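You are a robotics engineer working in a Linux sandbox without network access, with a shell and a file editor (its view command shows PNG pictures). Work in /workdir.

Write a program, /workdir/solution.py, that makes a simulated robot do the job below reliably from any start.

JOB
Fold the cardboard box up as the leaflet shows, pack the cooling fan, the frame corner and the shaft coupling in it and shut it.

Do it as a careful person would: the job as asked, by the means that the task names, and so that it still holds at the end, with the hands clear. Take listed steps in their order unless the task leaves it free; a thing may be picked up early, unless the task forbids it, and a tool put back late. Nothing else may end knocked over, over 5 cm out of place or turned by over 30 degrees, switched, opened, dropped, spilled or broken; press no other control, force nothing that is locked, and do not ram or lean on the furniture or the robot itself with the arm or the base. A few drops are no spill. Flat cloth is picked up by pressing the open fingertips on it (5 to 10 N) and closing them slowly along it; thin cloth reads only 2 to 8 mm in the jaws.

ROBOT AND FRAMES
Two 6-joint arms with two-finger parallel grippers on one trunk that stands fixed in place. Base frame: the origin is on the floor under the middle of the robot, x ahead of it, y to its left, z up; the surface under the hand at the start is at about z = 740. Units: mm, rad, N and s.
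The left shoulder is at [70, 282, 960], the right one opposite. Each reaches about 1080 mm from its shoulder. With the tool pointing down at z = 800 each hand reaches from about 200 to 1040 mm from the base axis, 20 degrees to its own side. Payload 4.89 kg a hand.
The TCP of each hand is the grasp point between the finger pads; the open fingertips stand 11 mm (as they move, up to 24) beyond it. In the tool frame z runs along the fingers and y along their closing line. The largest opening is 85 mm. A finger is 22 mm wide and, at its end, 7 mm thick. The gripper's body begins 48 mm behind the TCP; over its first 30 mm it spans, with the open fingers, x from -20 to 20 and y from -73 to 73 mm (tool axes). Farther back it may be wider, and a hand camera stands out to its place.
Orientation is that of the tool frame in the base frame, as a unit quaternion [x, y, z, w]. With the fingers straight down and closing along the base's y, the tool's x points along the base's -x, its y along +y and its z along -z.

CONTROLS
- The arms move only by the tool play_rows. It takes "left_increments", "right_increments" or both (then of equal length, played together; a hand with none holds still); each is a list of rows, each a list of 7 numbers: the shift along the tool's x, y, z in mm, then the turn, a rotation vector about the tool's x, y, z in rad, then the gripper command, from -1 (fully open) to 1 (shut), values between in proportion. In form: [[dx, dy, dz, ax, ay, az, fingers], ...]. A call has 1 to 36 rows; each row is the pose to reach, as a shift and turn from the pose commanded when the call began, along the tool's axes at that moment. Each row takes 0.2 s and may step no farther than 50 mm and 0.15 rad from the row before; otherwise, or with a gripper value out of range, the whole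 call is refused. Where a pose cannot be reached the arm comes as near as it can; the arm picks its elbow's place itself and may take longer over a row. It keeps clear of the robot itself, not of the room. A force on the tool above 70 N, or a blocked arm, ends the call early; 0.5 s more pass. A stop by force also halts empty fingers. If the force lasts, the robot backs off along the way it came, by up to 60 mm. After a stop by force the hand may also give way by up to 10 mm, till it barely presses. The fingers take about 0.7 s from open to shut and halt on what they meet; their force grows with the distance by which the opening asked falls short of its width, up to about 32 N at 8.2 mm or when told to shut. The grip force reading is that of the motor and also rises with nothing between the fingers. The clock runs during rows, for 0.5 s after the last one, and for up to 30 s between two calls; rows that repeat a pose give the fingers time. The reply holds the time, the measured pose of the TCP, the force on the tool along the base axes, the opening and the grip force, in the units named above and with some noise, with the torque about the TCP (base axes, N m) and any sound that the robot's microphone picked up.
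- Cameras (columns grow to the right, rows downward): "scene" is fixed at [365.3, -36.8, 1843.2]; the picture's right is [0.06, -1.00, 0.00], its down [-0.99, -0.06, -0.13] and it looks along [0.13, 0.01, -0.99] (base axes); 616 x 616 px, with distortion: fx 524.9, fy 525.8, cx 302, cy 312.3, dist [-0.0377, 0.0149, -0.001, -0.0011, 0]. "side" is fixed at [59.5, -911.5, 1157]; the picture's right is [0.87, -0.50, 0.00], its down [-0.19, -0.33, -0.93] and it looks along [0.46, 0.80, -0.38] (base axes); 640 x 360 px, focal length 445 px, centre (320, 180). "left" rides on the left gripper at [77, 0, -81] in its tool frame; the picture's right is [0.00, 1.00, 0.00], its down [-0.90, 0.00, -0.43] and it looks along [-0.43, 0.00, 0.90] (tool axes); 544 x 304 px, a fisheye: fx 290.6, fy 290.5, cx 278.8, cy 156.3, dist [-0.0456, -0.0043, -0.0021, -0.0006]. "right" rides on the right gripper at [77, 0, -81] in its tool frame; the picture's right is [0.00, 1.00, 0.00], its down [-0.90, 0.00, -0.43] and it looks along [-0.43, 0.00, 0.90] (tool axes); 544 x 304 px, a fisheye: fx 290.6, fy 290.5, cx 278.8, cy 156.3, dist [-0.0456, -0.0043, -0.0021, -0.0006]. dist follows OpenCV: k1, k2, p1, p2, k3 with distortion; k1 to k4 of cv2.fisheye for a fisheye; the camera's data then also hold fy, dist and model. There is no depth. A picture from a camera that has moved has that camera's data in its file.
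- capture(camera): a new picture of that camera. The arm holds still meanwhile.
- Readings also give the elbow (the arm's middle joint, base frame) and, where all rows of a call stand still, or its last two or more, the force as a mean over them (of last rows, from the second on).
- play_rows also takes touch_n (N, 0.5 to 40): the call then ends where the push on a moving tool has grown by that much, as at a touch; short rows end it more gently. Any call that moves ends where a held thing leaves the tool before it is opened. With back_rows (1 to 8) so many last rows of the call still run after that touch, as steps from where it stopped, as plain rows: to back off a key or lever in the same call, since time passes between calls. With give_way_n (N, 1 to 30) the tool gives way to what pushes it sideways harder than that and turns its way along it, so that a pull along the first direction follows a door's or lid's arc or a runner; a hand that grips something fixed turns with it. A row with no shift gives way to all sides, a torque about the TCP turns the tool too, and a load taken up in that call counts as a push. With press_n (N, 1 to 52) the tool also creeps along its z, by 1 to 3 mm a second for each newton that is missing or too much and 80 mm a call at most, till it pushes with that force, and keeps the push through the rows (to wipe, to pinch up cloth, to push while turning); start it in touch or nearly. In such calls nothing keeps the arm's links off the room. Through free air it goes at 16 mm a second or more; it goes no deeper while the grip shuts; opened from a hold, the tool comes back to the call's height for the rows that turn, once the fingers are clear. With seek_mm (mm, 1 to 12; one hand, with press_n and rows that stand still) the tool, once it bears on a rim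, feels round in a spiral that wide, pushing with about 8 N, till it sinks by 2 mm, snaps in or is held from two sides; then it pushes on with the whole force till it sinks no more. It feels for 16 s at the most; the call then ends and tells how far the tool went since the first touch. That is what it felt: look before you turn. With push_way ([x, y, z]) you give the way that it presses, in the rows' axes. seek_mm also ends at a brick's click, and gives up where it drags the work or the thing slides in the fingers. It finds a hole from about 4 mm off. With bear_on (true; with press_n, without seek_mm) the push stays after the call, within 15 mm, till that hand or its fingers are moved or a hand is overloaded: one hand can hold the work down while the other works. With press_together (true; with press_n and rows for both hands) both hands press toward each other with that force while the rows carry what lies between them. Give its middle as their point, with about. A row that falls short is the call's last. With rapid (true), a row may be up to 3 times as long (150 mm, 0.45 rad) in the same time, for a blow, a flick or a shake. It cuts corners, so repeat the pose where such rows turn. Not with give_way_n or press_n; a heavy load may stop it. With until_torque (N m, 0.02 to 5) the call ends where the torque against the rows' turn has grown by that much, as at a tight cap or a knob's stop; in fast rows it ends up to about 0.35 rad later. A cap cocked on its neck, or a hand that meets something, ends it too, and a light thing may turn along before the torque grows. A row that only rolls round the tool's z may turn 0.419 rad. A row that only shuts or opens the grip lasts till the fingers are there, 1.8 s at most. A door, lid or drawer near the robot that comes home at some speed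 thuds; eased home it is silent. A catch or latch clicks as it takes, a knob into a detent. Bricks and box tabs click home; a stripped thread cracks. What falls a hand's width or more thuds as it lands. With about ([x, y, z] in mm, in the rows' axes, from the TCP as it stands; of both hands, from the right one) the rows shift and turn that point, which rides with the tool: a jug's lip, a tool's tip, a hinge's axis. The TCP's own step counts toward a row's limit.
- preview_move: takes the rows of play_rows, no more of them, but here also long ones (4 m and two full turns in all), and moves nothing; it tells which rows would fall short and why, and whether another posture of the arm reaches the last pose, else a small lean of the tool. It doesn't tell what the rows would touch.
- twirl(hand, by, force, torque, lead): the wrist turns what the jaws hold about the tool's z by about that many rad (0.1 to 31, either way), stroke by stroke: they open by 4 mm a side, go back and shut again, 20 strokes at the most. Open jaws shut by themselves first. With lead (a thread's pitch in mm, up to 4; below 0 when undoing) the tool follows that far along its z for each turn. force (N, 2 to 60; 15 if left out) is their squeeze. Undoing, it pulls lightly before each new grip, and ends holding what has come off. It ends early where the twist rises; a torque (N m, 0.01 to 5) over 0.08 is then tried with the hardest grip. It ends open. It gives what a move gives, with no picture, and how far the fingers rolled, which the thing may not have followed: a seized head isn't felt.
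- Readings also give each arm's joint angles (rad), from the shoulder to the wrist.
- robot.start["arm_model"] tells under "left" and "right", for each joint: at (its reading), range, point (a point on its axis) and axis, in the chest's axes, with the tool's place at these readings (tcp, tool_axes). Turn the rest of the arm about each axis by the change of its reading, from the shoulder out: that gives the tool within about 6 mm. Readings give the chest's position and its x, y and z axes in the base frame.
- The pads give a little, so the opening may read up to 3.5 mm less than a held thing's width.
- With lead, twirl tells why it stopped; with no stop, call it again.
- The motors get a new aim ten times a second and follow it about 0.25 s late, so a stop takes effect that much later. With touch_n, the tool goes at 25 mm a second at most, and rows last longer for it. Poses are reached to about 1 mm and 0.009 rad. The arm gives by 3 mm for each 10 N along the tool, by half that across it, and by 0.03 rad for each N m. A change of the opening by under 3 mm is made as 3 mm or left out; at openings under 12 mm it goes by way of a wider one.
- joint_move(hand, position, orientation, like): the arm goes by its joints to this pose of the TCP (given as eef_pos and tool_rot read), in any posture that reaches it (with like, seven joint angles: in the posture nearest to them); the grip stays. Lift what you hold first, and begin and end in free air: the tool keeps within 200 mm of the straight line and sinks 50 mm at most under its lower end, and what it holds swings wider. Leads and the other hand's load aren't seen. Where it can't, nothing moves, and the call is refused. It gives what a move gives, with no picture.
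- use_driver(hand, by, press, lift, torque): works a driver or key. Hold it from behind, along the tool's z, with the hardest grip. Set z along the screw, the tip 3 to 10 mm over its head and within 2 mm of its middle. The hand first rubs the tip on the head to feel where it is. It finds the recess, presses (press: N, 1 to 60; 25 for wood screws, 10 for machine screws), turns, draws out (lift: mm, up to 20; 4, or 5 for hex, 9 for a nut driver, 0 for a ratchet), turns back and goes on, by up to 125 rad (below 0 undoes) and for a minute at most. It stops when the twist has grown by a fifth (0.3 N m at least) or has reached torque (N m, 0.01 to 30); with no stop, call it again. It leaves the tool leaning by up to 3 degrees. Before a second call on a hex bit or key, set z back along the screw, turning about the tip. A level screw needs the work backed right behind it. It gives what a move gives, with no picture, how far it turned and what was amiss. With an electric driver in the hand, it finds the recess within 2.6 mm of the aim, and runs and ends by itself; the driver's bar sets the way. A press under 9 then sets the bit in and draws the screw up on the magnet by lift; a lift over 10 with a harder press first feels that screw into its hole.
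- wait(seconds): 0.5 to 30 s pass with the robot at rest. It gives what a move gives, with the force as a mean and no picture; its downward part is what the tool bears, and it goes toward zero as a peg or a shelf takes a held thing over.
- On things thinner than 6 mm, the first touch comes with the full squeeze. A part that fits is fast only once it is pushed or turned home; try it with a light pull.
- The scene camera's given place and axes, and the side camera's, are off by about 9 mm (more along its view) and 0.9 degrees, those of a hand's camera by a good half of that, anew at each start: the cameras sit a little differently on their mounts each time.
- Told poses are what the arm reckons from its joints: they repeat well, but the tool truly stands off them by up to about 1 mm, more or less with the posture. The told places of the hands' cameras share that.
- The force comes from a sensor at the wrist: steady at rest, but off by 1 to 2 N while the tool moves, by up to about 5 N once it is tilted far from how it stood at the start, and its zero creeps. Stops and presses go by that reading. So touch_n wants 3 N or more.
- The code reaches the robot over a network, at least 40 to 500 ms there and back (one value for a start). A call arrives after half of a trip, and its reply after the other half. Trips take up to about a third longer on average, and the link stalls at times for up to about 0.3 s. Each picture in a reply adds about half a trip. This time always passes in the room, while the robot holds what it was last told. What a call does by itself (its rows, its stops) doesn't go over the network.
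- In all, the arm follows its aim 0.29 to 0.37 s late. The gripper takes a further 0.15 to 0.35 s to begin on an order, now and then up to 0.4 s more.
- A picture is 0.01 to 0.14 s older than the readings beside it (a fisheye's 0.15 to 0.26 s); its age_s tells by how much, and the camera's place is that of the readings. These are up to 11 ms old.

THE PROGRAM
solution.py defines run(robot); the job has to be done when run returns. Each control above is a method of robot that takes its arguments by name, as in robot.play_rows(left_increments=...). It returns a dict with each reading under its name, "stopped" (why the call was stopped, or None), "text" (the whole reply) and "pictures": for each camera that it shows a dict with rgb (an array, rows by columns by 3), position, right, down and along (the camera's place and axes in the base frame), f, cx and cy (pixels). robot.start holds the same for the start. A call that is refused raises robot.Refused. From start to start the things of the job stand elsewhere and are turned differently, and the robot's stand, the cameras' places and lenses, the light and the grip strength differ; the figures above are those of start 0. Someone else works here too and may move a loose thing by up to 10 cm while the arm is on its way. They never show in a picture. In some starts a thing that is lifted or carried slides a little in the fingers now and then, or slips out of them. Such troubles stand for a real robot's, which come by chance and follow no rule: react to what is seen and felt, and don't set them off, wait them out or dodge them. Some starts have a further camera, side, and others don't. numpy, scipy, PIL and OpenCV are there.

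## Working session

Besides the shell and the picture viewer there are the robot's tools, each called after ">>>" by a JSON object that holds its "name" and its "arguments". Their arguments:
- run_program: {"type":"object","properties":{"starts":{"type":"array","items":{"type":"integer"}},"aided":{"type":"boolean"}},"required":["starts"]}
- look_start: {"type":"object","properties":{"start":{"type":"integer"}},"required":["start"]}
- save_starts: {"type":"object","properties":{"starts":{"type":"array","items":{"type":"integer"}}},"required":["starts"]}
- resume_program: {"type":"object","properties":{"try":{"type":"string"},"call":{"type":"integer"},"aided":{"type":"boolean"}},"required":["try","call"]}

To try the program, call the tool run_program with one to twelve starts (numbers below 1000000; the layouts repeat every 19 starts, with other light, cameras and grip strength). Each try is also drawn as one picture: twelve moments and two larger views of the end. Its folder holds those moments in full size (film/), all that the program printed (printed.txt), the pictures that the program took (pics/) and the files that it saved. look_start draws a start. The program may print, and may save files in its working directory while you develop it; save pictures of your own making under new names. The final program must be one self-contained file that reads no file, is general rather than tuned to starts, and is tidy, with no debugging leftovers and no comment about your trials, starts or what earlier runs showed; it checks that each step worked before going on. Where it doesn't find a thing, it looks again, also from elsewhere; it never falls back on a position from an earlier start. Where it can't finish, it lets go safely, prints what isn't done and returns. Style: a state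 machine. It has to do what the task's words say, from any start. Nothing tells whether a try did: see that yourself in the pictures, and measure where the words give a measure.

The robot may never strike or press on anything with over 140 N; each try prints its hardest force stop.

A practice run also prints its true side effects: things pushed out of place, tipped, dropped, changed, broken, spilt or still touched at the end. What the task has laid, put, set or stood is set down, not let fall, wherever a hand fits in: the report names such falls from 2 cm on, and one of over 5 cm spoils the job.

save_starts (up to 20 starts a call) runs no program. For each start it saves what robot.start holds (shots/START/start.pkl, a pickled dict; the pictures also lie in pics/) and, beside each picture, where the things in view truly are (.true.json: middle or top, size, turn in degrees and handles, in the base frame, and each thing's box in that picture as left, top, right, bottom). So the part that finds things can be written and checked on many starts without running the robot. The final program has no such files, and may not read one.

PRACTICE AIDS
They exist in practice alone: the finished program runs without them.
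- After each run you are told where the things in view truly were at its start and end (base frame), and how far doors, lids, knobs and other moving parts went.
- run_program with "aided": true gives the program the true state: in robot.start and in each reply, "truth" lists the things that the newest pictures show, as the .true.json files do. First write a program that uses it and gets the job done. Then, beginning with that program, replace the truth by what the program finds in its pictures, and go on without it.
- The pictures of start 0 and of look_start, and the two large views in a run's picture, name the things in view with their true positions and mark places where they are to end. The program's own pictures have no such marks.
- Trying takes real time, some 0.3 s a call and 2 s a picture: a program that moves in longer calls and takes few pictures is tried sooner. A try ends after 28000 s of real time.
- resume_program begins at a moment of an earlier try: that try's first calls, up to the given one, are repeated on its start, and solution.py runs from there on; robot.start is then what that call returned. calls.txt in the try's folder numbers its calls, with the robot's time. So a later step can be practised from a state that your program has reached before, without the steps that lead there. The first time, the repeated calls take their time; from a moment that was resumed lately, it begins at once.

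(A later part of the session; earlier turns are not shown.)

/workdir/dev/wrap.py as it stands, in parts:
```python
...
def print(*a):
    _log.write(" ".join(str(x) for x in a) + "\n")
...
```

```bash
cd /workdir && cat src/p1.py src/p2.py | head -330
```

```text
"""Folds a mailer box from its flat blank, packs three parts in it and shuts it.

Box frame: origin on the table under the middle of the box's floor, Y towards the front wall,
X towards the far side wall, z up.  Lengths are in mm, angles in degrees.
"""
import re
from collections import Counter, namedtuple
from enum import Enum, auto

import cv2
import numpy as np
from scipy.optimize import least_squares
from scipy.spatial.transform import Rotation

TABLE_Z = 740.0
HANDS = ("left", "right")
XX, YY, ZZ = np.eye(3)
SIDE = {"left": 1, "right": -1}
OTHER = {"left": "right", "right": "left"}


class Trouble(Exception):
    """A step did not work as it should."""


# ---------------------------------------------------------------------------------------------
# Geometry

def unit(v):
    return np.asarray(v, float) / np.linalg.norm(v)


def cs(deg):
    return np.cos(np.radians(deg)), np.sin(np.radians(deg))


def turn(axis, deg):
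    return Rotation.from_rotvec(unit(axis) * np.radians(deg)).as_matrix()


def wrap(deg, period=360):
    return (deg + period / 2) % period - period / 2


def placed(pose, points):
    """Points of the box frame in the base frame, for a box at pose = (x, y, turn)."""
    c, s = cs(pose[2])
    p = np.asarray(points, float)
    out = p.copy()
    out[..., 0] = pose[0] + c * p[..., 0] - s * p[..., 1]
    out[..., 1] = pose[1] + s * p[..., 0] + c * p[..., 1]
    if p.shape[-1] == 3:
        out[..., 2] += TABLE_Z
    return out


def rect(x0, x1, y0, y1):
    return np.array([(x0, y0), (x1, y0), (x1, y1), (x0, y1)], float)


def outline_points(polygon, spacing):
    """Evenly spread points on a polygon's edges, and the edges' directions there."""
    points, ways = [], []
    for a, b in zip(polygon, np.roll(polygon, -1, 0)):
        n = max(1, int(round(np.linalg.norm(b - a) / spacing)))
        points += [a + (b - a) * (k + 0.5) / n for k in range(n)]
        ways += [unit(b - a)] * n
    return np.array(points), np.array(ways)


CARD = 3.0
FLOOR_X, FLOOR_Y = 96.5, 81.5
WALL = 55.2
EAR_Y = 78.2
LID_X, LID = 92.0, 153.1
FLAP_Y = FLOOR_Y + WALL + LID


def make_panels():
    """name: (parent, outward way, the crease's distance along it, outline in the flat blank).

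    Floor and back wall have the table for a parent: either may rise about the crease between them."""
    panels = {
        "floor": (None, YY, -FLOOR_Y, rect(-FLOOR_X, FLOOR_X, -FLOOR_Y, FLOOR_Y)),
        "front": ("floor", YY, FLOOR_Y, rect(-97.5, 97.5, FLOOR_Y, 136.5)),
        "rim": ("front", YY, 136.5, rect(-93.3, 93.3, 136.5, 143.4)),
        "inner": ("rim", YY, 143.4, [(-93.3, 143.4), (93.3, 143.4), (91, 196.2), (71, 196.2),
                                     (68, 198.7), (38, 198.7), (35, 196.2), (-35, 196.2),
                                     (-38, 198.7), (-68, 198.7), (-71, 196.2), (-91, 196.2)]),
        "back": (None, -YY, FLOOR_Y, rect(-97, 97, -FLOOR_Y - WALL, -FLOOR_Y)),
        "lid": ("back", -YY, FLOOR_Y + WALL, rect(-LID_X, LID_X, -FLAP_Y, -FLOOR_Y - WALL)),
        "flap": ("lid", -YY, FLAP_Y, [(-87, -FLAP_Y), (87, -FLAP_Y), (75.5, -336), (-75.5, -336)]),
    }
    ear = np.array([(98, EAR_Y), (149.8, EAR_Y), (149.8, 118), (139.5, 138), (98, 138)])
    wing = np.array([(LID_X, -142), (108, -149.4), (121.5, -163.6), (138.8, -193), (138.8, -264.5),
                     (LID_X, -282.5)])
    for name, sx in (("far", 1), ("near", -1)):
        side = name + " side"
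        panels[side] = ("floor", sx * XX, FLOOR_X, rect(FLOOR_X, 151.5, -EAR_Y, EAR_Y) * (sx, 1))
        panels[name + " front ear"] = (side, YY, EAR_Y, ear * (sx, 1))
        panels[name + " back ear"] = (side, -YY, EAR_Y, ear * (sx, -1))
        panels[name + " wing"] = ("lid", sx * XX, LID_X, wing * (sx, 1))
    return {k: (*v[:3], np.c_[v[3], np.full(len(v[3]), CARD / 2)]) for k, v in panels.items()}


PANELS = make_panels()
EDGES = {name: outline_points(panel[3], 7) for name, panel in PANELS.items()}


def panel_frames(shape):
    """Turn and shift of each panel in the box frame; shape gives the creases' angles."""
    frames = {None: (np.eye(3), np.zeros(3))}
    for name, (parent, way, distance, _) in PANELS.items():
        R, t = frames[parent]
        if shape.get(name):
            hinge = way * distance + ZZ * CARD / 2
            fold = turn(np.cross(way, ZZ), shape[name])
            R, t = R @ fold, t + R @ (hinge - fold @ hinge)
        frames[name] = R, t
    return frames


def rocked(shape):
    """The same box rocked about its back crease: from its floor on to its lid, or back."""
    return {{"floor": "back", "back": "floor"}.get(name, name): angle for name, angle in shape.items()}


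def panel_outlines(shape):
    """Points round each panel, in the box frame."""
    frames = panel_frames(shape)
    return [EDGES[name][0] @ frames[name][0].T + frames[name][1] for name in PANELS]


# ---------------------------------------------------------------------------------------------
# Seeing

def sample(image, uv):
    uv = np.asarray(uv, np.float32)
    grid = uv if uv.ndim == 3 else uv[None]
    out = cv2.remap(image, grid[..., 0], grid[..., 1], cv2.INTER_LINEAR)
    return out if uv.ndim == 3 else out[0]


def fill(mask, polygon, value=1):
    cv2.fillPoly(mask, [np.round(np.asarray(polygon) * 16).astype(np.int32)], value, shift=4)


def disc(radius):
    return cv2.getStructuringElement(cv2.MORPH_ELLIPSE, (2 * radius + 1,) * 2)


class Camera:
    """What is learnt of a camera: the error of its mount (mm, mrad) and the colour of white in it."""

    def __init__(self, name):
        self.name, self.fix, self.tint = name, np.zeros(6), None
        self.spread = [9, 9, 14, 12, 12, 12] if name == "scene" else [4, 4, 5, 7, 7, 7]


class View:
    """A picture, scaled so that the card is white, with the place it was taken from."""

    def __init__(self, camera, picture):
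        self.camera, self.data = camera, picture
        self.position = np.array(picture["position"], float)
        self.axes = np.array([picture[k] for k in ("right", "down", "along")], float)
        rgb = np.asarray(picture["rgb"], np.float32)
        least = cv2.blur(rgb, (5, 5)).min(2)
        white = np.median(rgb[least >= np.percentile(least, 97)], 0)
        self.white = white if camera.tint is None else camera.tint * (white / camera.tint).max()
        self.rgb = (rgb / self.white).astype(np.float32)
        smooth = cv2.GaussianBlur(self.rgb, (0, 0), 0.6)
        low, high = smooth.min(2), smooth.max(2)
        neutral = np.minimum(low / 0.4, 1) - 2.5 * (high - low) / (high + 0.1)
        self.card = low - high / 2 + neutral / 2
        self.lit = (high > 0.25).astype(np.float32)
        self.whiteness = np.clip((neutral - 0.68) * 5, -1, 1) * self.lit

    def colours(self):
        """Brightness, and how much bluer and greener than red each pixel is (log ratios)."""
        r, g, b = cv2.split(cv2.GaussianBlur(self.rgb, (0, 0), 1) + 0.02)
        return np.maximum(np.maximum(r, g), b), np.log(b / r), np.log(g / r)

    def project(self, points, fix=None):
        fix = self.camera.fix if fix is None else fix
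        d = (np.asarray(points, float) - self.position) @ self.axes.T - fix[:3]
        x, y, z = np.moveaxis(d @ Rotation.from_rotvec(fix[3:] / 1000).as_matrix(), -1, 0)
        data = self.data
        k = data.get("dist", np.zeros(5))
        if data.get("model") == "fisheye":
            r = np.maximum(np.hypot(x, y), 1e-9)
            t = np.minimum(np.arctan2(r, z), 1.45)
            scale = t * (1 + t**2 * (k[0] + t**2 * (k[1] + t**2 * (k[2] + t**2 * k[3])))) / r
            a, b = x * scale, y * scale
        else:
            z = np.maximum(z, np.hypot(x, y) / 1.3)
            a, b = x / z, y / z
            r2 = a * a + b * b
            g = 1 + r2 * (k[0] + r2 * (k[1] + r2 * k[4]))
            a, b = (a * g + 2 * k[2] * a * b + k[3] * (r2 + 2 * a * a),
                    b * g + k[2] * (r2 + 2 * b * b) + 2 * k[3] * a * b)
        return np.stack([data["cx"] + data["f"] * a, data["cy"] + data.get("fy", data["f"]) * b], -1)

    def from_above(self, image, centre, reach, cell, height=0):
        """The image laid on a level plane: rows run along the base's y, columns along its x."""
        steps = np.arange(-reach, reach + cell / 2, cell)
        x, y = np.meshgrid(centre[0] + steps, centre[1] + steps)
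        return sample(image, self.project(np.stack([x, y, 0 * x + TABLE_Z + height], -1)))

    def cast(self, points):
        """Where points of the base frame seem to lie on the table."""
        ray = points - self.position
        return (self.position + ray * (TABLE_Z - self.position[2]) / ray[:, 2:])[:, :2]

    def facing(self, pose, axes, point):
        """The sine of the angle at which a panel is seen; negative from its outer side."""
        return unit(self.position - placed(pose, point)) @ turn(ZZ, pose[2]) @ axes[:, 2]

    def box_mask(self, shape, pose):
        mask = np.zeros(self.card.shape, np.uint8)
        for outline in panel_outlines(shape):
            fill(mask, self.project(placed(pose, outline)))
        return mask

    def shown(self, shape, pose):
        """Where neither the box nor the camera's own fingers hide the table."""
        shown = 1 - cv2.dilate(self.box_mask(shape, pose), disc(3))
        if self.camera.name in HANDS:
            rows, columns = np.indices(shown.shape)
            shown *= (rows < 190) | ((abs(columns - self.data["cx"]) < 75) & (rows < 285))
        return shown.astype(np.float32)


def search_box(views, shape, guess, reach, sweep):
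    """Coarse pose of the box near a guess, by matching its silhouette with what is card-white."""
    cell, half = 4, 90
    plans = [view.from_above(view.whiteness, guess, reach + half * cell, cell, CARD) for view in views]
    outlines = panel_outlines(shape)
    best = (-np.inf, guess)
    for angle in guess[2] + np.arange(-sweep, sweep + 1, 3):
        scores = 0
        for view, plan in zip(views, plans):
            inside = np.zeros((2 * half + 1,) * 2, np.uint8)
            for outline in outlines:
                seen = view.cast(placed((guess[0], guess[1], angle), outline))
                fill(inside, (seen - guess[:2]) / cell + half)
            ring = cv2.dilate(inside, disc(5)) - inside
            template = inside / max(inside.sum(), 1) - ring / max(ring.sum(), 1)
            scores = scores + cv2.matchTemplate(plan, template.astype(np.float32), cv2.TM_CCORR)
        _, score, _, at = cv2.minMaxLoc(scores)
        if score > best[0]:
            best = (score, np.r_[guess[:2] + np.array(at) * cell - reach, wrap(angle)])
    return best[1]


def scan_crease(views, shape, pose, name, angles):
    """The angle of one crease at which the box's silhouette best covers what is card-white."""
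    scores = [sum((view.whiteness * view.box_mask({**shape, name: angle}, pose)).sum() for view in views)
              for angle in angles]
    return angles[int(np.argmax(scores))]


class EdgeMatch:
    """Points of the box's silhouette in a view, each with the card's edge found near it."""

    def __init__(self, view, shape, pose, span):
        self.view = view
        frames = panel_frames(shape)
        mask = view.box_mask(shape, pose)
        names, flat, at, normals = [], [], [], []
        for name, (points, ways) in EDGES.items():
            R, t = frames[name]
            facing = view.facing(pose, R, points.mean(0) @ R.T + t)
            if abs(facing) > 0.15 and name != "floor":
                face = points + ZZ * np.sign(facing) * CARD / 2
                seen, ahead = (view.project(placed(pose, p @ R.T + t)) for p in (face, face + ways))
                normal = (ahead - seen)[:, ::-1] * (1, -1)
                normal /= np.linalg.norm(normal, axis=1, keepdims=True).clip(1e-6)
                names += [name] * len(points)
                flat.append(face)
                at.append(seen)
                normals.append(normal * np.sign(cv2.contourArea(seen.astype(np.float32), oriented=True)))
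        flat, at, normals = np.vstack(flat), np.vstack(at), np.vstack(normals)

        def along_normal(image, steps):
            return sample(image, at[:, None] + np.asarray(steps)[:, None] * normals[:, None])

        keep = along_normal(mask, [2.5, 4, 6]).max(1) == 0
        keep &= along_normal(mask, [-2.5, -4]).min(1) == 1
        keep &= along_normal(view.lit, [-4, -2, 2, 4]).min(1) > 0.9
        steps = np.arange(-span - 2, span + 2.1, 0.5)
        profile = along_normal(view.card, steps)
        fall = sum(profile[:, k:k - 8 or None] * w
                   for k, w in enumerate([0.2, 0.3, 0.3, 0.2, 0, -0.2, -0.3, -0.3, -0.2]))
        steps = steps[4:-4]
        rows = np.arange(len(at))
        i = np.argmax((fall * (1 - 0.3 * (steps / span) ** 2))[:, 1:-1], 1) + 1
        before, peak, after = (fall[rows, i + k] for k in (-1, 0, 1))
        offset = steps[i] + np.clip(0.25 * (after - before) / (2 * peak - before - after).clip(1e-6), -0.5, 0.5)
        self.expected = keep.sum()
        keep &= peak > 0.15
        self.names, self.flat, self.normals = np.array(names)[keep], flat[keep], normals[keep]
        self.found = (at + offset[:, None] * normals)[keep]

    def errors(self, frames, pose, fix=None):
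        points = self.flat.copy()
        for name in set(self.names):
            rows = self.names == name
            points[rows] = points[rows] @ frames[name][0].T + frames[name][1]
        return ((self.view.project(placed(pose, points), fix) - self.found) * self.normals).sum(1)


class BoxFit:
    """Pose and crease angles that best explain the box's edges in some views.

    The mounts of the cameras in `calibrate` are corrected along with them.  `quality` is the
    share of the silhouette that lies on edges of card."""

    def __init__(self, views, shape, pose, calibrate=(), spans=(12, 6, 3)):
        bent = [name for name in shape if shape[name]]
        usual = np.r_[[shape[name] for name in bent], np.zeros(6 * len(calibrate))]
        spread = np.concatenate([[2.0] * len(bent)] + [camera.spread for camera in calibrate])
        values = np.concatenate([pose, usual[:len(bent)]] + [camera.fix for camera in calibrate])

        def unpack(v):
            return v[:3], {**shape, **dict(zip(bent, v[3:]))}, dict(zip(calibrate, v[3 + len(bent):].reshape(-1, 6)))

        def errors(v, scale):
            at, angles, fixes = unpack(v)
            frames = panel_frames(angles)
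```

```bash
cd /workdir && cat src/p1.py src/p2.py | sed -n 331,600p; cat mk.sh; ls; ls start0/pics
```

```text
            e = np.concatenate([m.errors(frames, at, fixes.get(m.view.camera)) for m in matches])
            soft = np.sign(e) * scale * np.sqrt(np.log1p((e / scale) ** 2))
            return np.r_[soft, (v[3:] - usual) / spread, (v[:3] - pose) / 50]

        self.pose, self.shape = np.array(pose, float), dict(shape)
        for span in spans:
            matches = [EdgeMatch(view, self.shape, self.pose, span) for view in views]
            values = least_squares(errors, values, args=(span / 3,), max_nfev=8, ftol=1e-3).x
            self.pose, self.shape, fixes = unpack(values)
            for camera, fix in fixes.items():
                camera.fix = fix
        frames = panel_frames(self.shape)
        matched = np.array([(abs(m.errors(frames, self.pose)) < 1.5).sum() for m in matches])
        expected = np.array([m.expected for m in matches])
        self.qualities = matched / np.maximum(expected, 50)
        self.quality = matched.sum() / max(expected.sum(), 50)


# `level` is the fingertips' height over the ground as they shut, `held` the opening with the part
# in them and `sure` the score at which it counts as seen.  The corner is pinched above its base
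# plate, by the wall that lies between the fingers.
Part = namedtuple("Part", "name size height level held slot sure")
FAN = Part("cooling fan", 40, 20, 1.5, (34, 44), (50, -4), 0.52)
CORNER = Part("frame corner", 42, 28, 10, (2.5, 12), (-2, -4), 0.39)
COUPLING = Part("shaft coupling", 25, 30, 1.5, (19, 33), (-52, -4), 0.55)
PARTS = (FAN, CORNER, COUPLING)
FALLEN = {"size": 44, "held": (2.5, 47)}
BOARD = (260, 110)
Sighting = namedtuple("Sighting", "score at turn")


def ramp(values, zero, one):
    return np.clip((values - zero) / (one - zero), 0, 1).astype(np.float32)


def mean_over(plan, region):
    return cv2.matchTemplate(plan, (region / region.sum()).astype(np.float32), cv2.TM_CCORR)


def find_board(views, shape, pose):
    """The board that the parts lie on: a pale oblong, less brown than the wood all round it."""
    cell, half, centre, reach, sums = 5, 30, placed(pose, (30, 300)), 380, 0
    for view in views:
        value, blue, green = view.colours()
        brown = ramp(blue / min(np.percentile(blue, 35), -0.3), 0.5, 0.8)
        pale = (1 - brown) * ramp(green, 0.25, 0.15) * ramp(value, 0.2, 0.3)
        layers = np.dstack([pale, brown, np.ones_like(pale)]) * view.shown(shape, pose)[..., None]
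        sums = sums + view.from_above(layers, centre, reach + half * cell, cell)
    inside, around, _ = cv2.split(sums / sums[..., 2:].clip(1))
    x, y = np.meshgrid(*[np.arange(-half, half + 1) * cell] * 2)
    best = Sighting(-np.inf, centre, 0)
    for angle in range(0, 180, 6):
        c, s = cs(angle)
        edge = np.maximum(abs(c * x + s * y) - BOARD[0] / 2, abs(c * y - s * x) - BOARD[1] / 2)
        _, score, _, at = cv2.minMaxLoc(mean_over(inside, edge < -3) * mean_over(around, abs(edge - 10) < 5))
        if score > best.score:
            best = Sighting(score, centre + np.array(at) * cell - reach, angle)
    return best


class PartFinder:
    """Scores each spot of the table round a centre for how much it looks like one of the parts."""

    CELL, HALF, STAND = 1.5, 24, 7

    def __init__(self, view, shown, centre, reach):
        self.view, self.shown, self.centre = view, shown, np.asarray(centre[:2], float)
        self.reach = self.CELL * round(reach / self.CELL)
        value, blue, green = view.colours()
        wood = min(np.percentile(blue, 35), -0.3)
        self.light = np.clip(np.log(value / np.median(value)), -1.1, 0.4).astype(np.float32)
        bluish = self.plan(cv2.erode(blue * (green < blue + 0.03) * (value > 0.3), disc(2)), 0)
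        board = np.percentile(bluish[bluish > 0.02], 80) if (bluish > 0.02).sum() > 400 else 0.16
        self.grey = (ramp(blue, 0.72 * wood, 0.5 * wood) * ramp(green, 0.25, 0.15)
                     * ramp(blue, 0.75 * board - 0.005, 0.4 * board - 0.01))
        self.red = np.maximum(ramp(green - blue / 2, -0.08, -0.2), ramp(green, -0.32, -0.46))
        self.x, self.y = np.meshgrid(*[np.arange(-self.HALF, self.HALF + 1) * self.CELL] * 2)
        self.radius = np.hypot(self.x, self.y)

    def plan(self, feature, *heights):
        """A feature from above, as far as it shows at all of these heights."""
        reach = self.reach + self.HALF * self.CELL
        return np.min([self.view.from_above(feature * self.shown, self.centre, reach, self.CELL, self.STAND + z)
                       for z in heights], 0)

    def squares(self):
        for angle in range(-45, 45, 3):
            c, s = cs(angle)
            yield angle, c * self.x + s * self.y, c * self.y - s * self.x

    def fan(self):
        """A pale hub among black blades, in a dark square frame with four bright screws."""
        light = self.plan(self.light, FAN.height)
        hub = mean_over(light, self.radius < 7) - mean_over(light, abs(self.radius - 14) < 4)
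        spots = cv2.morphologyEx(light, cv2.MORPH_TOPHAT, disc(3))
        for angle, a, b in self.squares():
            yield angle, 0.6 * hub + 0.5 * mean_over(spots, np.hypot(abs(a) - 16.3, abs(b) - 16.3) < 2)

    def corner(self):
        """A pale grey square that ends on all four sides."""
        around = (self.plan(self.grey, 3, 14) + self.plan(self.grey, 3, 14, CORNER.height)) / 2
        body = around * (1 - self.plan(ramp(self.light, -0.6, -0.9), 20))
        around += 0.7 * (1 - self.plan(np.ones_like(self.grey), 3, 14))
        for angle, a, b in self.squares():
            extent = np.maximum(abs(a), abs(b))
            inside = ramp(extent - CORNER.size / 2, self.CELL / 2, -self.CELL / 2)
            rim = (1 - inside) * (extent < CORNER.size / 2 + 6)
            sides = [mean_over(around, rim * (way == extent)) for way in (a, -a, b, -b)]
            yield angle, mean_over(body, inside) - 0.6 * np.mean(sides, 0) - 0.4 * np.max(sides, 0)

    def coupling(self):
        """A grey disc with a dark bore, over a thin red ring."""
        light, grey = self.plan(self.light, COUPLING.height), self.plan(self.grey, COUPLING.height)
        red = self.plan(self.red, COUPLING.height / 2)
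        bore = mean_over(light, abs(self.radius - 8.5) < 2.5) - mean_over(light, self.radius < 3.3)
        top = mean_over(grey, self.radius < 12.5) - mean_over(grey, abs(self.radius - 15.5) < 2.5)
        ringed = 0.45 + 0.55 * ramp(mean_over(red, self.radius < 18), 0, 0.05)
        band = ramp(mean_over(red, np.exp(-(self.radius / 9) ** 2)), 0, 0.4)
        thin = ramp(mean_over(red, self.radius < 34), 0.14, 0.07)
        yield 0, thin * (ringed * (0.5 * bore.clip(0, 1) + 0.4 * top.clip(0, 1)) + 0.3 * band)

    def stray(self, part, possible):
        """A part lying in any way: the nearest blob of its size and colours at a possible spot."""
        coloured = np.maximum(self.grey, ramp(self.light, -0.6, -0.9) if part is FAN else self.red)
        plan = self.plan(coloured, 12)[self.HALF:-self.HALF, self.HALF:-self.HALF]
        blobs = cv2.morphologyEx((plan > 0.5).astype(np.uint8), cv2.MORPH_CLOSE, disc(2))
        blobs = cv2.morphologyEx(blobs, cv2.MORPH_OPEN, disc(3))
        best = Sighting(0, self.centre, 0)
        for contour in cv2.findContours(blobs, cv2.RETR_EXTERNAL, cv2.CHAIN_APPROX_SIMPLE)[0]:
            middle, sides, angle = cv2.minAreaRect(contour)
            at = self.centre + np.array(middle) * self.CELL - self.reach
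            score = 1 - 0.35 * np.linalg.norm(at - self.centre) / self.reach
            sized = 12 < min(sides) * self.CELL and 18 < max(sides) * self.CELL < 75
            if sized and score > best.score and possible(at):
                best = Sighting(score, at, wrap(angle, 90))
        return best

    def find(self, part):
        best = Sighting(-np.inf, self.centre, 0)
        for angle, scores in {FAN: self.fan, CORNER: self.corner, COUPLING: self.coupling}[part]():
            _, score, _, at = cv2.minMaxLoc(scores)
            if score > best.score:
                best = Sighting(score, self.centre + np.array(at) * self.CELL - self.reach, angle)
        return best


class Contents:
    """Where the box's plain floor shows the fine detail of things lying on it."""

    X, Y = np.meshgrid(np.arange(-110.0, 111), np.arange(-90.0, 91))

    def __init__(self, view, pose):
        floor = sample(view.rgb.mean(2), view.project(placed(pose, np.dstack([self.X, self.Y, 0 * self.X + CARD]))))
        fine, coarse = (cv2.GaussianBlur(np.log(floor + 0.2), (0, 0), sigma) for sigma in (1.3, 3))
        self.detail = (abs(fine - coarse) > 0.045) & (abs(self.X - 5) < 79) & (abs(self.Y - 4) < 62)

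    def gained(self, earlier):
        return (self.detail & (cv2.dilate(earlier.detail.astype(np.uint8), disc(5)) == 0)).sum() > 130

    def free_slot(self, part):
        """The spot nearest to the part's own slot where it and the fingers have room."""
        def cost(x):
            taken = (abs(self.X - x) < part.size / 2 + 3) & (abs(self.Y - part.slot[1]) < part.size / 2 + 16)
            return (self.detail & taken).sum() + abs(x - part.slot[0])

        return min(range(-56, 57, 2), key=cost), part.slot[1]


class Site:
    """A map of the table: where it has been seen to be bare."""

    CELL, CORNER, SIZE = 4.0, np.array([0.0, -1000.0]), (500, 300)

    def __init__(self):
        rows, columns = np.indices(self.SIZE)
        self.points = np.stack([columns, rows], -1) * self.CELL + self.CORNER
        self.bare = np.zeros(self.SIZE, np.uint8)
        self.under_box = np.zeros(self.SIZE, np.uint8)

    def add(self, view):
        value, blue, green = view.colours()
        wood = (blue < -0.2) & (blue > -0.95) & (green < -0.04) & (green > -0.36) & (value > 0.42)
        mat = (green > 0.25) & (blue < green + 0.03) & (value > 0.2)
        seen = sample((wood | mat).astype(np.float32),
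                      view.project(np.dstack([self.points, np.full(self.SIZE, TABLE_Z)])))
        near = np.linalg.norm(self.points - view.position[:2], axis=2) < 1.7 * (view.position[2] - TABLE_Z)
        self.bare |= cv2.morphologyEx(((seen > 0.5) & near).astype(np.uint8), cv2.MORPH_OPEN, disc(1))

    def add_blank(self, pose):
        for outline in panel_outlines({}):
            fill(self.under_box, (placed(pose, outline)[:, :2] - self.CORNER) / self.CELL)

    def depth(self, mask):
        """Distance from a region's border, positive inside."""
        inner, outer = (cv2.distanceTransform(m.astype(np.uint8), cv2.DIST_L2, 5) for m in (mask, ~mask))
        return (inner - outer - np.where(mask, 0.5, -0.5)).astype(np.float32) * self.CELL

    def update(self):
        free = cv2.morphologyEx(self.bare | self.under_box, cv2.MORPH_CLOSE, disc(2))
        labels = cv2.connectedComponents(free)[1]
        free = labels == np.bincount(labels[self.under_box > 0]).argmax()
        table = np.zeros(self.SIZE, np.uint8)
        cv2.fillConvexPoly(table, cv2.convexHull(cv2.findNonZero(self.bare * free)), 1)
        before_edge = (np.cumsum(cv2.erode(table, disc(2)), 1) == 0) & table.any(1, keepdims=True)
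        self.room, self.footing = self.depth(free | before_edge), self.depth(table > 0)

    def least(self, field, poses, points):
        """For each pose of the box, the least of a field over points of the box frame."""
        at = placed(np.asarray(poses, float).T[:, :, None], np.broadcast_to(points, (len(poses), *points.shape)))
        return sample(field, (at - self.CORNER) / self.CELL).min(1)


#!/bin/bash
# mk.sh [config lines]   dev build;  SNAP=file to resume;  EXTRA=file with hook code
cd /workdir
python3 - "$@" <<'P'
import sys,os
s=''.join(open(f'src/p{i}.py').read()+('\n' if i<4 else '') for i in (1,2,3,4))
c='\n'.join(sys.argv[1:])
if os.environ.get('SNAP'): c+=f"\nRESUME={open(os.environ['SNAP'],'rb').read()!r}"
if os.environ.get('EXTRA'): c+='\n'+open(os.environ['EXTRA']).read()
s+=open('dev/wrap.py').read().replace('#CONFIG',c)
open('solution.py','w').write(s); compile(s,'solution.py','exec')
P
bak
dev
geo.py
lay.py
lib0.py
mk.sh
mont.py
ortho.py
pics
pr.sh
runs
shots
sm.sh
solution.py
src
start0
tmp
tr.sh
truth.py
000_left.json
000_left.png
000_right.json
000_right.png
000_scene.json
000_scene.png
000_side.json
000_side.png
```

View /workdir/start0/pics/000_scene.png

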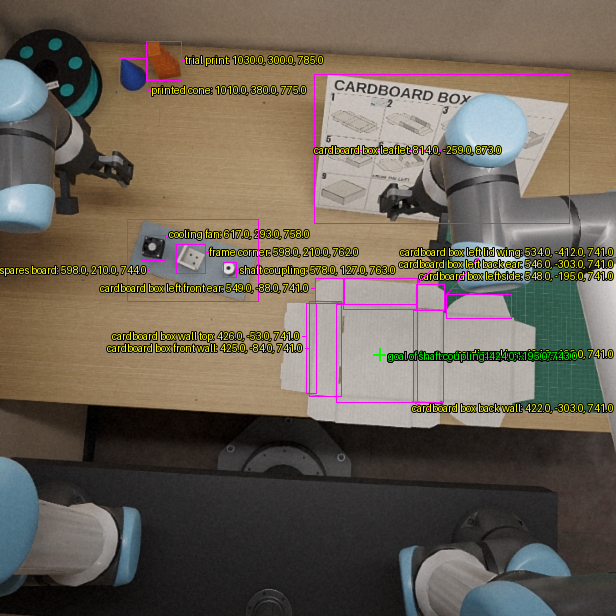

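```bash
cd /workdir && ls tmp | head -80; ls tmp | grep -i leaf; ls runs | tail -30; tail -c 200 src/p1.py | cat -A | tail -4; head -2 src/p2.py; tail -c 100 src/p2.py | cat -A | tail -4; tail -c 100 src/p3.py | cat -A | tail -4
```

```text
R.pkl
a.png
b.png
bd.py
c.py
c2.py
ds.py
ev.py
feat.py
final.py
inbox.py
inbox2.py
m.py
m0.png
m1.png
m2.png
m2.py
m3.png
m3.py
ov.py
sc.py
sol.py
t.py
t1.py
t2.py
t3.py
t4.py
t5.py
t_slack.py
056_start105
056_start106
056_start107
056_start108
056_start109
057_start102
058_start102
059_start110
059_start111
059_start112
059_start113
059_start114
059_start115
059_start116
059_start117
059_start118
059_start121
060_start115
061_start210
061_start211
061_start212
061_start213
061_start214
061_start215
061_start216
061_start217
061_start218
061_start219
061_start220
061_start221
    frames = panel_frames(shape)$
    return [EDGES[name][0] @ frames[name][0].T + frames[name][1] for name in PANELS]$
$
$
# ---------------------------------------------------------------------------------------------
# Seeing
(len(poses), *points.shape)))$
        return sample(field, (at - self.CORNER) / self.CELL).min(1)$
$
$
n {**task.poses, **({task.hold.hand: [task.hold.at(110), task.hold.at(5)]} if task.hold else {})}$
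$
$
```

```bash
cd /workdir && ls pics | head -30; ls runs | head -20; ls bak dev; find . -iname "*leaf*" | head
```

```text
002_start0
003_start0
004_start0
005_start0
006_start0
007_start5
008_start5
009_start5
010_start5
011_start18
011_start5
012_start5
013_start5
014_start5
015_start5
016_start5
017_start5
018_start5
019_start5
020_start5
bak:
src_048
src_055
src_061
src_8before7
src_order1

dev:
e1.py
e10.py
e2.py
e3.py
e4.py
e5.py
e6.py
e7.py
e8.py
e9.py
fitview.py
lay.txt
lay_.py
lib.py
vt.py
wrap.py
x1.py
x10.py
x2.py
x3.py
x4.py
x5.py
x6.py
x7.py
x8.py
x9.py
```

```bash
cd /workdir && ls runs/002_start0/pics runs/003_start0/pics; ls runs/061_start210/pics | head -30; ls runs/061_start210; ls shots | head -30; ls shots/0 shots/0/pics
```

```text
runs/002_start0/pics:
000_left.json
000_left.png
000_right.json
000_right.png
000_scene.json
000_scene.png
000_side.json
000_side.png
003_right.json
003_right.png
006_right.json
006_right.png
008_right.json
008_right.png
011_right.json
011_right.png
013_right.json
013_right.png
015_right.json
015_right.png
019_right.json
019_right.png
022_right.json
022_right.png
024_right.json
024_right.png

runs/003_start0/pics:
000_left.json
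000_left.png
000_right.json
000_right.png
000_scene.json
000_scene.png
000_side.json
000_side.png
007_scene.json
007_scene.png
008_side.json
008_side.png
009_right.json
009_right.png
010_left.json
010_left.png
024_scene.json
024_scene.png
025_side.json
025_side.png
026_right.json
026_right.png
027_left.json
027_left.png
029_scene.json
029_scene.png
000_left.json
000_left.png
000_right.json
000_right.png
000_scene.json
000_scene.png
000_side.json
000_side.png
002_scene.json
002_scene.png
004_left.json
004_left.png
005_right.json
005_right.png
008_left.json
008_left.png
010_right.json
010_right.png
012_left.json
012_left.png
013_right.json
013_right.png
021_right.json
021_right.png
037_right.json
037_right.png
041_left.json
041_left.png
042_right.json
042_right.png
calls.txt
film
film.png
log.txt
pics
printed.txt
snap_102_FRONT_WALL.b64
snap_115_INNER_WALL.b64
snap_11_FAR_SIDE.b64
snap_135_BACK_WALL.b64
snap_151_FAR_WING.b64
snap_167_FLAP.b64
snap_178_NEAR_WING.b64
snap_208_STAND.b64
snap_224_PACK.b64
snap_242_PACK.b64
snap_260_PACK.b64
snap_275_PACK.b64
snap_28_NEAR_SIDE.b64
snap_295_SHUT.b64
snap_58_BACK_EARS.b64
snap_80_FRONT_EARS.b64
solution.py
0
1
10
11
12
13
14
15
16
17
18
2
3
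4
5
6
7
8
9
shots/0:
pics
start.pkl

shots/0/pics:
000_left.json
000_left.png
000_left.true.json
000_right.json
000_right.png
000_right.true.json
000_scene.json
000_scene.png
000_scene.true.json
000_side.json
000_side.png
000_side.true.json
```

```bash
cd /workdir && python3 - <<'P'
from PIL import Image
import glob
fs=sorted(glob.glob('runs/002_start0/pics/0*_right.png'))[1:]
W=Image.new('RGB',(544*3,304*3))
for i,f in enumerate(fs[:9]): W.paste(Image.open(f),(544*(i%3),304*(i//3)))
W.save('tmp/a.png')
P
```

```text
(no output)
```

View /workdir/tmp/a.png

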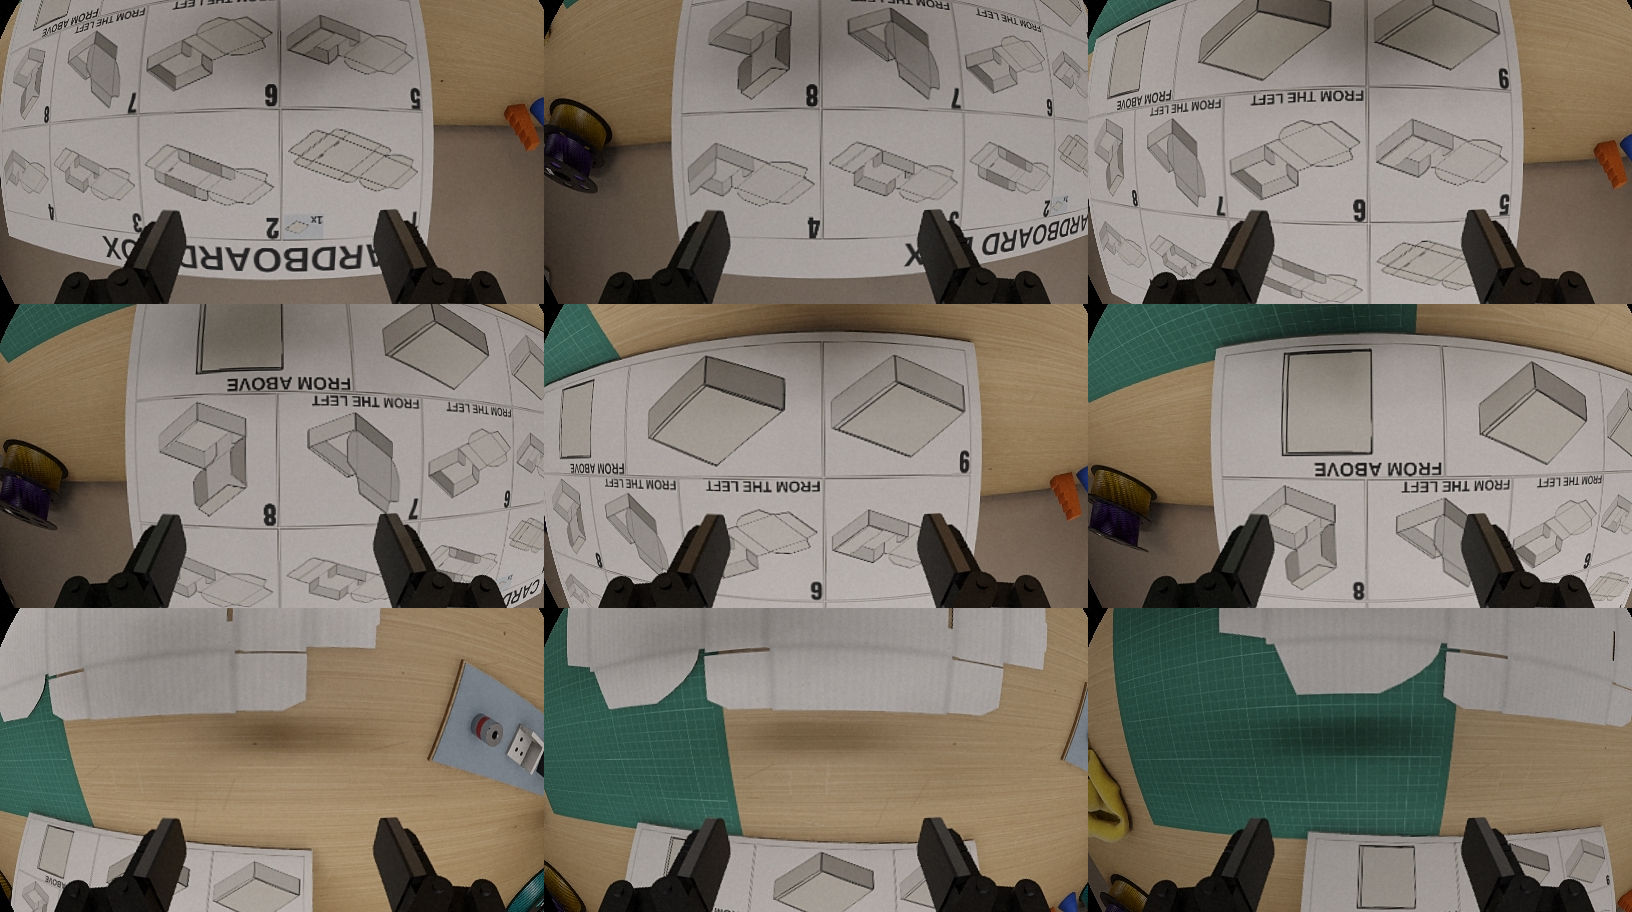

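```bash
cd /workdir && cat dev/wrap.py | head -120; grep -h -i "qual\|fit" runs/061_start210/log.txt | head -50
```

```text
# ======== development wrapper ========
import pickle, base64, zlib, time, builtins, traceback
np.set_printoptions(precision=1, suppress=True, linewidth=200)
_log = open("log.txt", "w", buffering=1)
def print(*a):
    _log.write(" ".join(str(x) for x in a) + "\n")
STOP = None
RESUME = None
VERBOSE = 1
HOOK = None
BOARD_AT = None
#CONFIG

class Proxy:
    def __init__(s, robot):
        s.r = robot; s.start = robot.start; s.Refused = robot.Refused; s.n = 0; s.T = {}; s.t = 0; s.seen = {}; s.job = None; s.pics = 0
        s.upd(robot.start)
    def upd(s, r):
        s.t = r.get("time_s", s.t)
        for t in r.get("truth") or []: s.T[t["name"].replace("cardboard box ", "")] = t
    def __getattr__(s, name):
        f = getattr(s.r, name)
        def g(**kw):
            r = f(**kw); s.n += 1; s.upd(r)
            if name == "capture": s.pics += 1
            if name == "play_rows":
                extra = [l for l in r["text"].split("\n") if l and not l.startswith(("left_", "right_", "chest", "time_s", "left joints", "right joints", "stops so far"))]
                e = " | ".join(extra).replace("; the commanded pose is now the measured one", "").replace("the force on the tool changed by as much as was asked; the commanded pose now lies on the row's line, as far along as the tool got", "touch")
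                if VERBOSE > 1 or (e and "touch" not in e):
                    a = s.job.arms; old = a.reading; a.reading = r; tip = lambda h: a.in_frame(*a.measured(h), min(85, max(0, a.width(h)))).tip
                    print(f"    #{s.n} {s.t:.0f}s", *[f"{h[0].upper()} {tip(h)} F{a.force(h)} w{a.width(h):.0f}" for h in HANDS if h + "_increments" in kw], e[:260], s.angles() if VERBOSE > 1 else "", (f"box {s.box()}" if VERBOSE > 2 else ""), f"tilt {s.T['cardboard box']['tilt']}" if s.T.get("cardboard box", {}).get("tilt") else "")
                    a.reading = old
            return r
        return g
    def angles(s):
        a = {n.replace(" wall", "").replace("left ", "F.").replace("right ", "N.").replace("wall top", "rim"): round(t["now"]) for n, t in s.T.items() if "now" in t and abs(t["now"] - s.seen.get(n, 0)) > 1.5}
        s.seen.update({n: t["now"] for n, t in s.T.items() if "now" in t and abs(t["now"] - s.seen.get(n, 0)) > 1.5})
        return " ".join(f"{k}={v}" for k, v in a.items())
    def box(s):
        b = s.T.get("cardboard box")
        return None if b is None else np.array([*b["centre"][:2], b["yaw"] % 360 - 180])

_BoxFit = BoxFit
class BoxFit(_BoxFit):
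    def __init__(s, views, shape, pose, *a, **k):
        t = time.process_time()
        super().__init__(views, shape, pose, *a, **k)
        b = PX.box()
        print(f"  #{PX.n} {PX.t:.0f}s fit {'+'.join(v.camera.name[0] for v in views)} q{s.quality:.2f} {np.round(s.qualities * 100)} {s.pose} moved {s.pose - pose}", f"err {s.pose - b}" if b is not None else "",
              {n: round(v) for n, v in s.shape.items() if abs(v - shape[n]) > 4} or "", PX.angles(), f"{time.process_time() - t:.1f}s")

class DevPlanner(Planner):
    def best_place(s, state, shape, pose, margin):
        t = time.process_time(); n = PX.n
        p = super().best_place(state, shape, pose, margin)
        print(f"  plan {state.name} from {pose} margin {s.work_margin(TASKS[state], [pose])} to {p}", "" if p is None else f"work {s.work_margin(TASKS[state], [p])} body {s.body_margin(shape, [p])}", f"{PX.n - n} previews {time.process_time() - t:.1f}s")
        return p
Planner = DevPlanner

class DevJob(Job):
    def sight(s, view, part, centre, reach):
        r = super().sight(view, part, centre, reach)
        t = PX.T.get(part.name)
        print(f"  sight {part.name} {view.camera.name} {r.score:.2f} {r.at} {r.turn}", "" if t is None else f"err {r.at - t['centre'][:2]} yaw {t.get('yaw')}")
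        return r

def snapshot(job):
    d = {k: v for k, v in job.__dict__.items() if k not in ("robot", "arms", "planner", "steps", "site", "cameras", "state", "held", "places", "hints", "packed", "failures", "carried", "dropped", "contents")}
    return dict(plain=d, detail=job.contents and job.contents.detail, dropped=[p.name for p in job.dropped], state=job.state.name, held=job.held and tuple(job.held), places={p.name: v for p, v in job.places.items()}, packed=[p.name for p in job.packed],
                cams={n: (c.fix, c.tint) for n, c in job.cameras.items()}, site=(job.site.bare, job.site.under_box), aims=job.arms.aims, clicks=job.arms.clicks, model=PX.start.get("arm_model"), chest=PX.start.get("chest position"))

def run(robot):
    global PX
    PX = Proxy(robot)
    snap = pickle.loads(zlib.decompress(base64.b64decode(RESUME))) if RESUME else None
    if snap: PX.start = {**robot.start, "arm_model": snap["model"], "chest position": snap["chest"]}
    job = PX.job = DevJob(PX)
    if snap:
        by = {p.name: p for p in PARTS}
        job.__dict__.update(snap["plain"]); job.state = State[snap["state"]]; job.held = snap["held"] and (ON_LID if tuple(snap["held"]) == tuple(ON_LID) else Hold(*snap["held"]))
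        job.places = {by[n]: v for n, v in snap.get("places", {}).items()}; job.packed = [by[n] for n in snap["packed"]]
        job.dropped = {by[n] for n in snap.get("dropped", {})}
        if job.board is None: job.board = np.array(BOARD_AT, float)
        job.contents = Contents.__new__(Contents); job.contents.detail = snap.get("detail") if snap.get("detail") is not None else Contents.X > 999
        for n, (fix, tint) in snap["cams"].items(): job.cameras[n].fix, job.cameras[n].tint = fix, tint
        job.site.bare, job.site.under_box = snap["site"]; job.site.update()
        job.arms.aims = snap["aims"]; job.arms.clicks = snap.get("clicks", 2 * (job.state.value > State.INNER_WALL.value)); job.arms.frame = job.pose
    class Stop(BaseException): pass
    def wrapped(state, step):
        def f():
            print(f"== {state.name} #{PX.n} {PX.t:.0f}s pics {PX.pics}", PX.angles())
            if job.pose is not None: open(f"snap_{PX.n}_{state.name}.b64", "wb").write(base64.b64encode(zlib.compress(pickle.dumps(snapshot(job)))))
            if STOP and state.name == STOP: raise Stop
            if HOOK: HOOK(job, state)
            return step()
        return f
    job.steps = {k: wrapped(k, v) for k, v in job.steps.items()}
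    try: job.run()
    except Stop:
        if HOOK: HOOK(job, None)
    except Exception: print(traceback.format_exc())
    print(f"== end #{PX.n} {PX.t:.0f}s pics {PX.pics}", dict((k[0].name + str(k[1]), v) for k, v in job.failures.items() if v))
  #11 16s fit l+r+l+r+l+r q0.99 [ 97.  99.  97.  99. 100. 100.] [ 445.  -113.9   20. ] moved [-7.   2.1 -1. ]    0.4s
  #17 29s fit r q0.99 [99.] [ 445.6 -114.2   19.9] moved [ 0.6 -0.3 -0.1]    0.0s
  #28 63s fit r q0.97 [97.] [ 446.2 -114.4   19.7] moved [ 0.6 -0.3 -0.2]  {'far side': 90}  0.0s
  #32 70s fit l+r q0.93 [88. 98.] [ 445.6 -114.    19.8] moved [-0.6  0.4  0.1]    0.1s
  #42 97s fit l+r q0.96 [94. 98.] [ 481.7 -124.     0. ] moved [1.7 0.  0. ]    0.1s
  #47 108s fit l q0.87 [87.] [ 481.4 -123.7   -0. ] moved [-0.3  0.3 -0. ]    0.0s
  #58 141s fit l q0.78 [78.] [ 484.1 -124.    -0.6] moved [ 2.6 -0.3 -0.6]    0.1s
  #66 160s fit r q0.89 [89.] [ 484.2 -123.9   -0.6] moved [ 0.1  0.1 -0. ]    0.1s
  #80 217s fit r q0.90 [90.] [ 484.2 -123.    -0.7] moved [ 0.   0.9 -0.2]    0.1s
  #88 235s fit l q0.84 [84.] [ 483.  -123.    -0.7] moved [-1.2 -0.   0. ]    0.0s
  #102 292s fit l q0.86 [86.] [ 483.7 -122.2   -0.8] moved [ 0.6  0.8 -0.1]    0.1s
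  #105 295s fit l q0.86 [86.] [ 483.7 -122.1   -0.8] moved [ 0.  0. -0.]    0.0s
  #115 321s fit l q0.83 [83.] [ 483.9 -121.7   -0.7] moved [0.2 0.5 0.1]    0.1s
  #129 364s fit l q0.81 [81.] [ 483.4 -118.3   -0.2] moved [-0.5  3.3  0.5]    0.1s
  #135 377s fit l q0.84 [84.] [ 484.3 -118.6   -0.3] moved [ 0.8 -0.3 -0.1]    0.1s
  #140 385s fit l+r q0.92 [92. 92.] [ 484.5 -122.7   -0.4] moved [ 0.3 -4.1 -0.1]    0.1s
  #151 423s fit l+r q0.92 [89. 94.] [ 485.1 -125.7   -0.4] moved [ 0.6 -3.   0. ]    0.1s
  #157 437s fit r q0.87 [87.] [ 485.4 -126.5   -0.4] moved [ 0.2 -0.8 -0. ]    0.1s
  #167 468s fit r q0.76 [76.] [ 486.4 -127.1   -0.7] moved [ 1.  -0.7 -0.3]  {'far wing': 96}  0.1s
  #178 492s fit r q0.75 [75.] [ 486.3 -127.7   -0.5] moved [-0.1 -0.5  0.2]    0.1s
  #182 500s fit l+r q0.84 [81. 86.] [ 485.8 -125.2   -0.6] moved [-0.5  2.4 -0.1]  {'far wing': 90}  0.2s
  #193 524s fit l+r q0.76 [83. 71.] [540.3 -54.3  -0.5] moved [ 0.3  1.  -0.5]    0.2s
  #198 537s fit r q0.84 [84.] [540.5 -56.6  -0.4] moved [ 0.1 -2.4  0.1]    0.1s
  #208 568s fit r q0.65 [65.] [541.9 -57.9  -0.4] moved [ 1.5 -1.2  0. ]    0.2s
  #208 568s fit r q0.66 [66.] [541.9 -57.9  -0.4] moved [ 5.4 10.7 -3. ]    0.2s
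  #212 576s fit l+r q0.65 [56. 73.] [541.8 -56.1  -0.3] moved [-0.   1.8  0.1]    0.2s
  #212 576s fit l+r q0.66 [58. 73.] [541.6 -56.1  -0.3] moved [-0.3 -2.2  0.1]    0.2s
  #212 576s fit l+r q0.25 [26. 25.] [546.2 -75.6  -1.4] moved [4.4 6.3 4.9]    0.3s
  #222 600s fit l+r q0.66 [67. 65.] [541.5 -53.8  -0.5] moved [-0.1  2.3 -0.2]    0.2s
  #222 600s fit l+r q0.67 [68. 66.] [541.6 -53.9  -0.5] moved [ 4.  -1.8 -0.2]    0.2s
  #222 600s fit l+r q0.21 [28. 14.] [540.6 -28.4   2.5] moved [-1.  -4.3 -0.2]  {'front': 95, 'flap': 58}  0.2s
  #236 629s fit r q0.66 [66.] [542.1 -54.1  -1. ] moved [ 0.5 -0.1 -0.5]    0.2s
  #236 629s fit r q0.64 [64.] [542.1 -54.1  -1. ] moved [0.5 3.8 2.4]    0.1s
  #254 669s fit r q0.64 [64.] [540.  -54.1  -0. ] moved [-2.1 -0.   1. ]    0.2s
  #254 669s fit r q0.64 [64.] [540.1 -54.3  -0.1] moved [-2.1  7.8  3.9]    0.2s
  #275 711s fit l+r q0.67 [70. 65.] [541.3 -53.7  -0.6] moved [ 1.2  0.6 -0.6]    0.2s
  #275 711s fit l+r q0.67 [70. 65.] [541.2 -53.7  -0.6] moved [ 5.2  0.6 -0.6]    0.2s
  #289 742s fit r q0.61 [61.] [539.9 -54.9  -0. ] moved [-1.4 -1.2  0.6]    0.2s
  #289 742s fit r q0.58 [58.] [540.2 -54.8  -0.2] moved [6.9 2.9 0.4]    0.2s
  #299 758s fit l+r q0.66 [68. 64.] [541.3 -53.8  -0.6] moved [ 1.4  1.  -0.6]    0.2s
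  #299 758s fit l+r q0.66 [68. 65.] [541.5 -53.8  -0.6] moved [ 5.6  1.1 -0.5]    0.2s
  #314 802s fit l+r q0.78 [87. 70.] [543. -46.  -1.] moved [ 1.5  7.8 -0.4]    0.2s
```

```bash
cd /workdir && cat dev/fitview.py; python3 - <<'P'
import glob,re,collections
best=[];wrong=[]
for f in sorted(glob.glob('runs/05[69]_*/log.txt')+glob.glob('runs/061_*/log.txt')):
    d=collections.defaultdict(list)
    for l in open(f):
        m=re.match(r'\s+#(\d+) \d+s fit (\S+) q([\d.]+)',l)
        if m: d[int(m[1])].append(float(m[3]))
    for n,q in d.items():
        best.append((max(q),f[5:17],n))
        wrong+= [(x,f[5:17],n) for x in q if x<max(q)-0.12]
best.sort(); print(best[:25]); wrong.sort(reverse=True); print(wrong[:40])
P
```

```text
import sys,glob,pickle,zlib,base64,re; sys.path.insert(0,'/workdir'); sys.path.insert(0,'/workdir/tmp')
from sol import *
from dev.vt import *
np.set_printoptions(precision=1,suppress=True,linewidth=200)
def snap(run,state,k=0):
    f=sorted(glob.glob(f'/workdir/runs/{run}/snap_*_{state}.b64'),key=lambda f:int(f.split('snap_')[1].split('_')[0]))[k]
    sn=pickle.loads(zlib.decompress(base64.b64decode(open(f,'rb').read())))
    cams={h:Camera(h) for h in (*HANDS,'scene')}
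    for h in cams: cams[h].fix,cams[h].tint=sn['cams'][h]
    sn['cameras']=cams; sn['n']=int(f.split('snap_')[1].split('_')[0]); return sn
def handpics(run): return [f for f in sorted(glob.glob(f'/workdir/runs/{run}/pics/*.png')) if '/000_' not in f and 'side' not in f]
def view(sn,f): return View(sn['cameras'][f[:-4].split('_')[-1]],load(f))
def draw(v,shape,pose,z=2):
    im=cv2.resize(np.clip(v.rgb[...,::-1]*230,0,255).astype(np.uint8),None,fx=z,fy=z,interpolation=cv2.INTER_CUBIC)
    for o in panel_outlines(shape):
        for p in v.project(placed(pose,o)): cv2.circle(im,tuple(int(x) for x in (p+.5)*z),0,(255,0,0),-1)
    m=EdgeMatch(v,shape,pose,3); e=m.errors(panel_frames(shape),pose)
    for p,x in zip(m.found,e): cv2.circle(im,tuple(int(x) for x in (p+.5)*z),2,(0,200,0) if abs(x)<1.5 else (0,0,255),-1)
    return im[::-1,::-1]
[(0.56, '061_start214', 204), (0.58, '056_start104', 230), (0.61, '059_start110', 190), (0.61, '059_start111', 259), (0.61, '059_start111', 277), (0.61, '061_start210', 289), (0.61, '061_start218', 220), (0.62, '056_start100', 229), (0.62, '059_start111', 257), (0.62, '059_start114', 237), (0.62, '061_start215', 208), (0.62, '061_start216', 210), (0.63, '061_start212', 271), (0.63, '061_start219', 203), (0.64, '059_start118', 238), (0.64, '061_start210', 254), (0.64, '061_start213', 199), (0.64, '061_start220', 210), (0.65, '056_start103', 209), (0.65, '056_start107', 193), (0.65, '059_start114', 209), (0.65, '059_start117', 265), (0.65, '061_start220', 200), (0.66, '056_start101', 236), (0.66, '059_start111', 213)]
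[(0.43, '061_start213', 287), (0.35, '059_start111', 213), (0.28, '061_start211', 186), (0.28, '056_start107', 193), (0.28, '056_start101', 212), (0.27, '061_start215', 212), (0.27, '059_start118', 192), (0.26, '061_start219', 203), (0.26, '061_start218', 220), (0.25, '061_start215', 222), (0.25, '061_start210', 212), (0.25, '059_start111', 194), (0.24, '061_start221', 187), (0.24, '059_start110', 204), (0.24, '056_start100', 243), (0.23, '061_start214', 218), (0.23, '061_start212', 210), (0.23, '059_start117', 204), (0.22, '061_start217', 209), (0.22, '059_start114', 223), (0.22, '059_start114', 213), (0.21, '061_start210', 222), (0.21, '056_start104', 234), (0.2, '059_start111', 223), (0.2, '056_start100', 229), (0.19, '061_start214', 204), (0.18, '061_start214', 208), (0.16, '059_start114', 209), (0.16, '056_start104', 234), (0.13, '061_start218', 224)]
```

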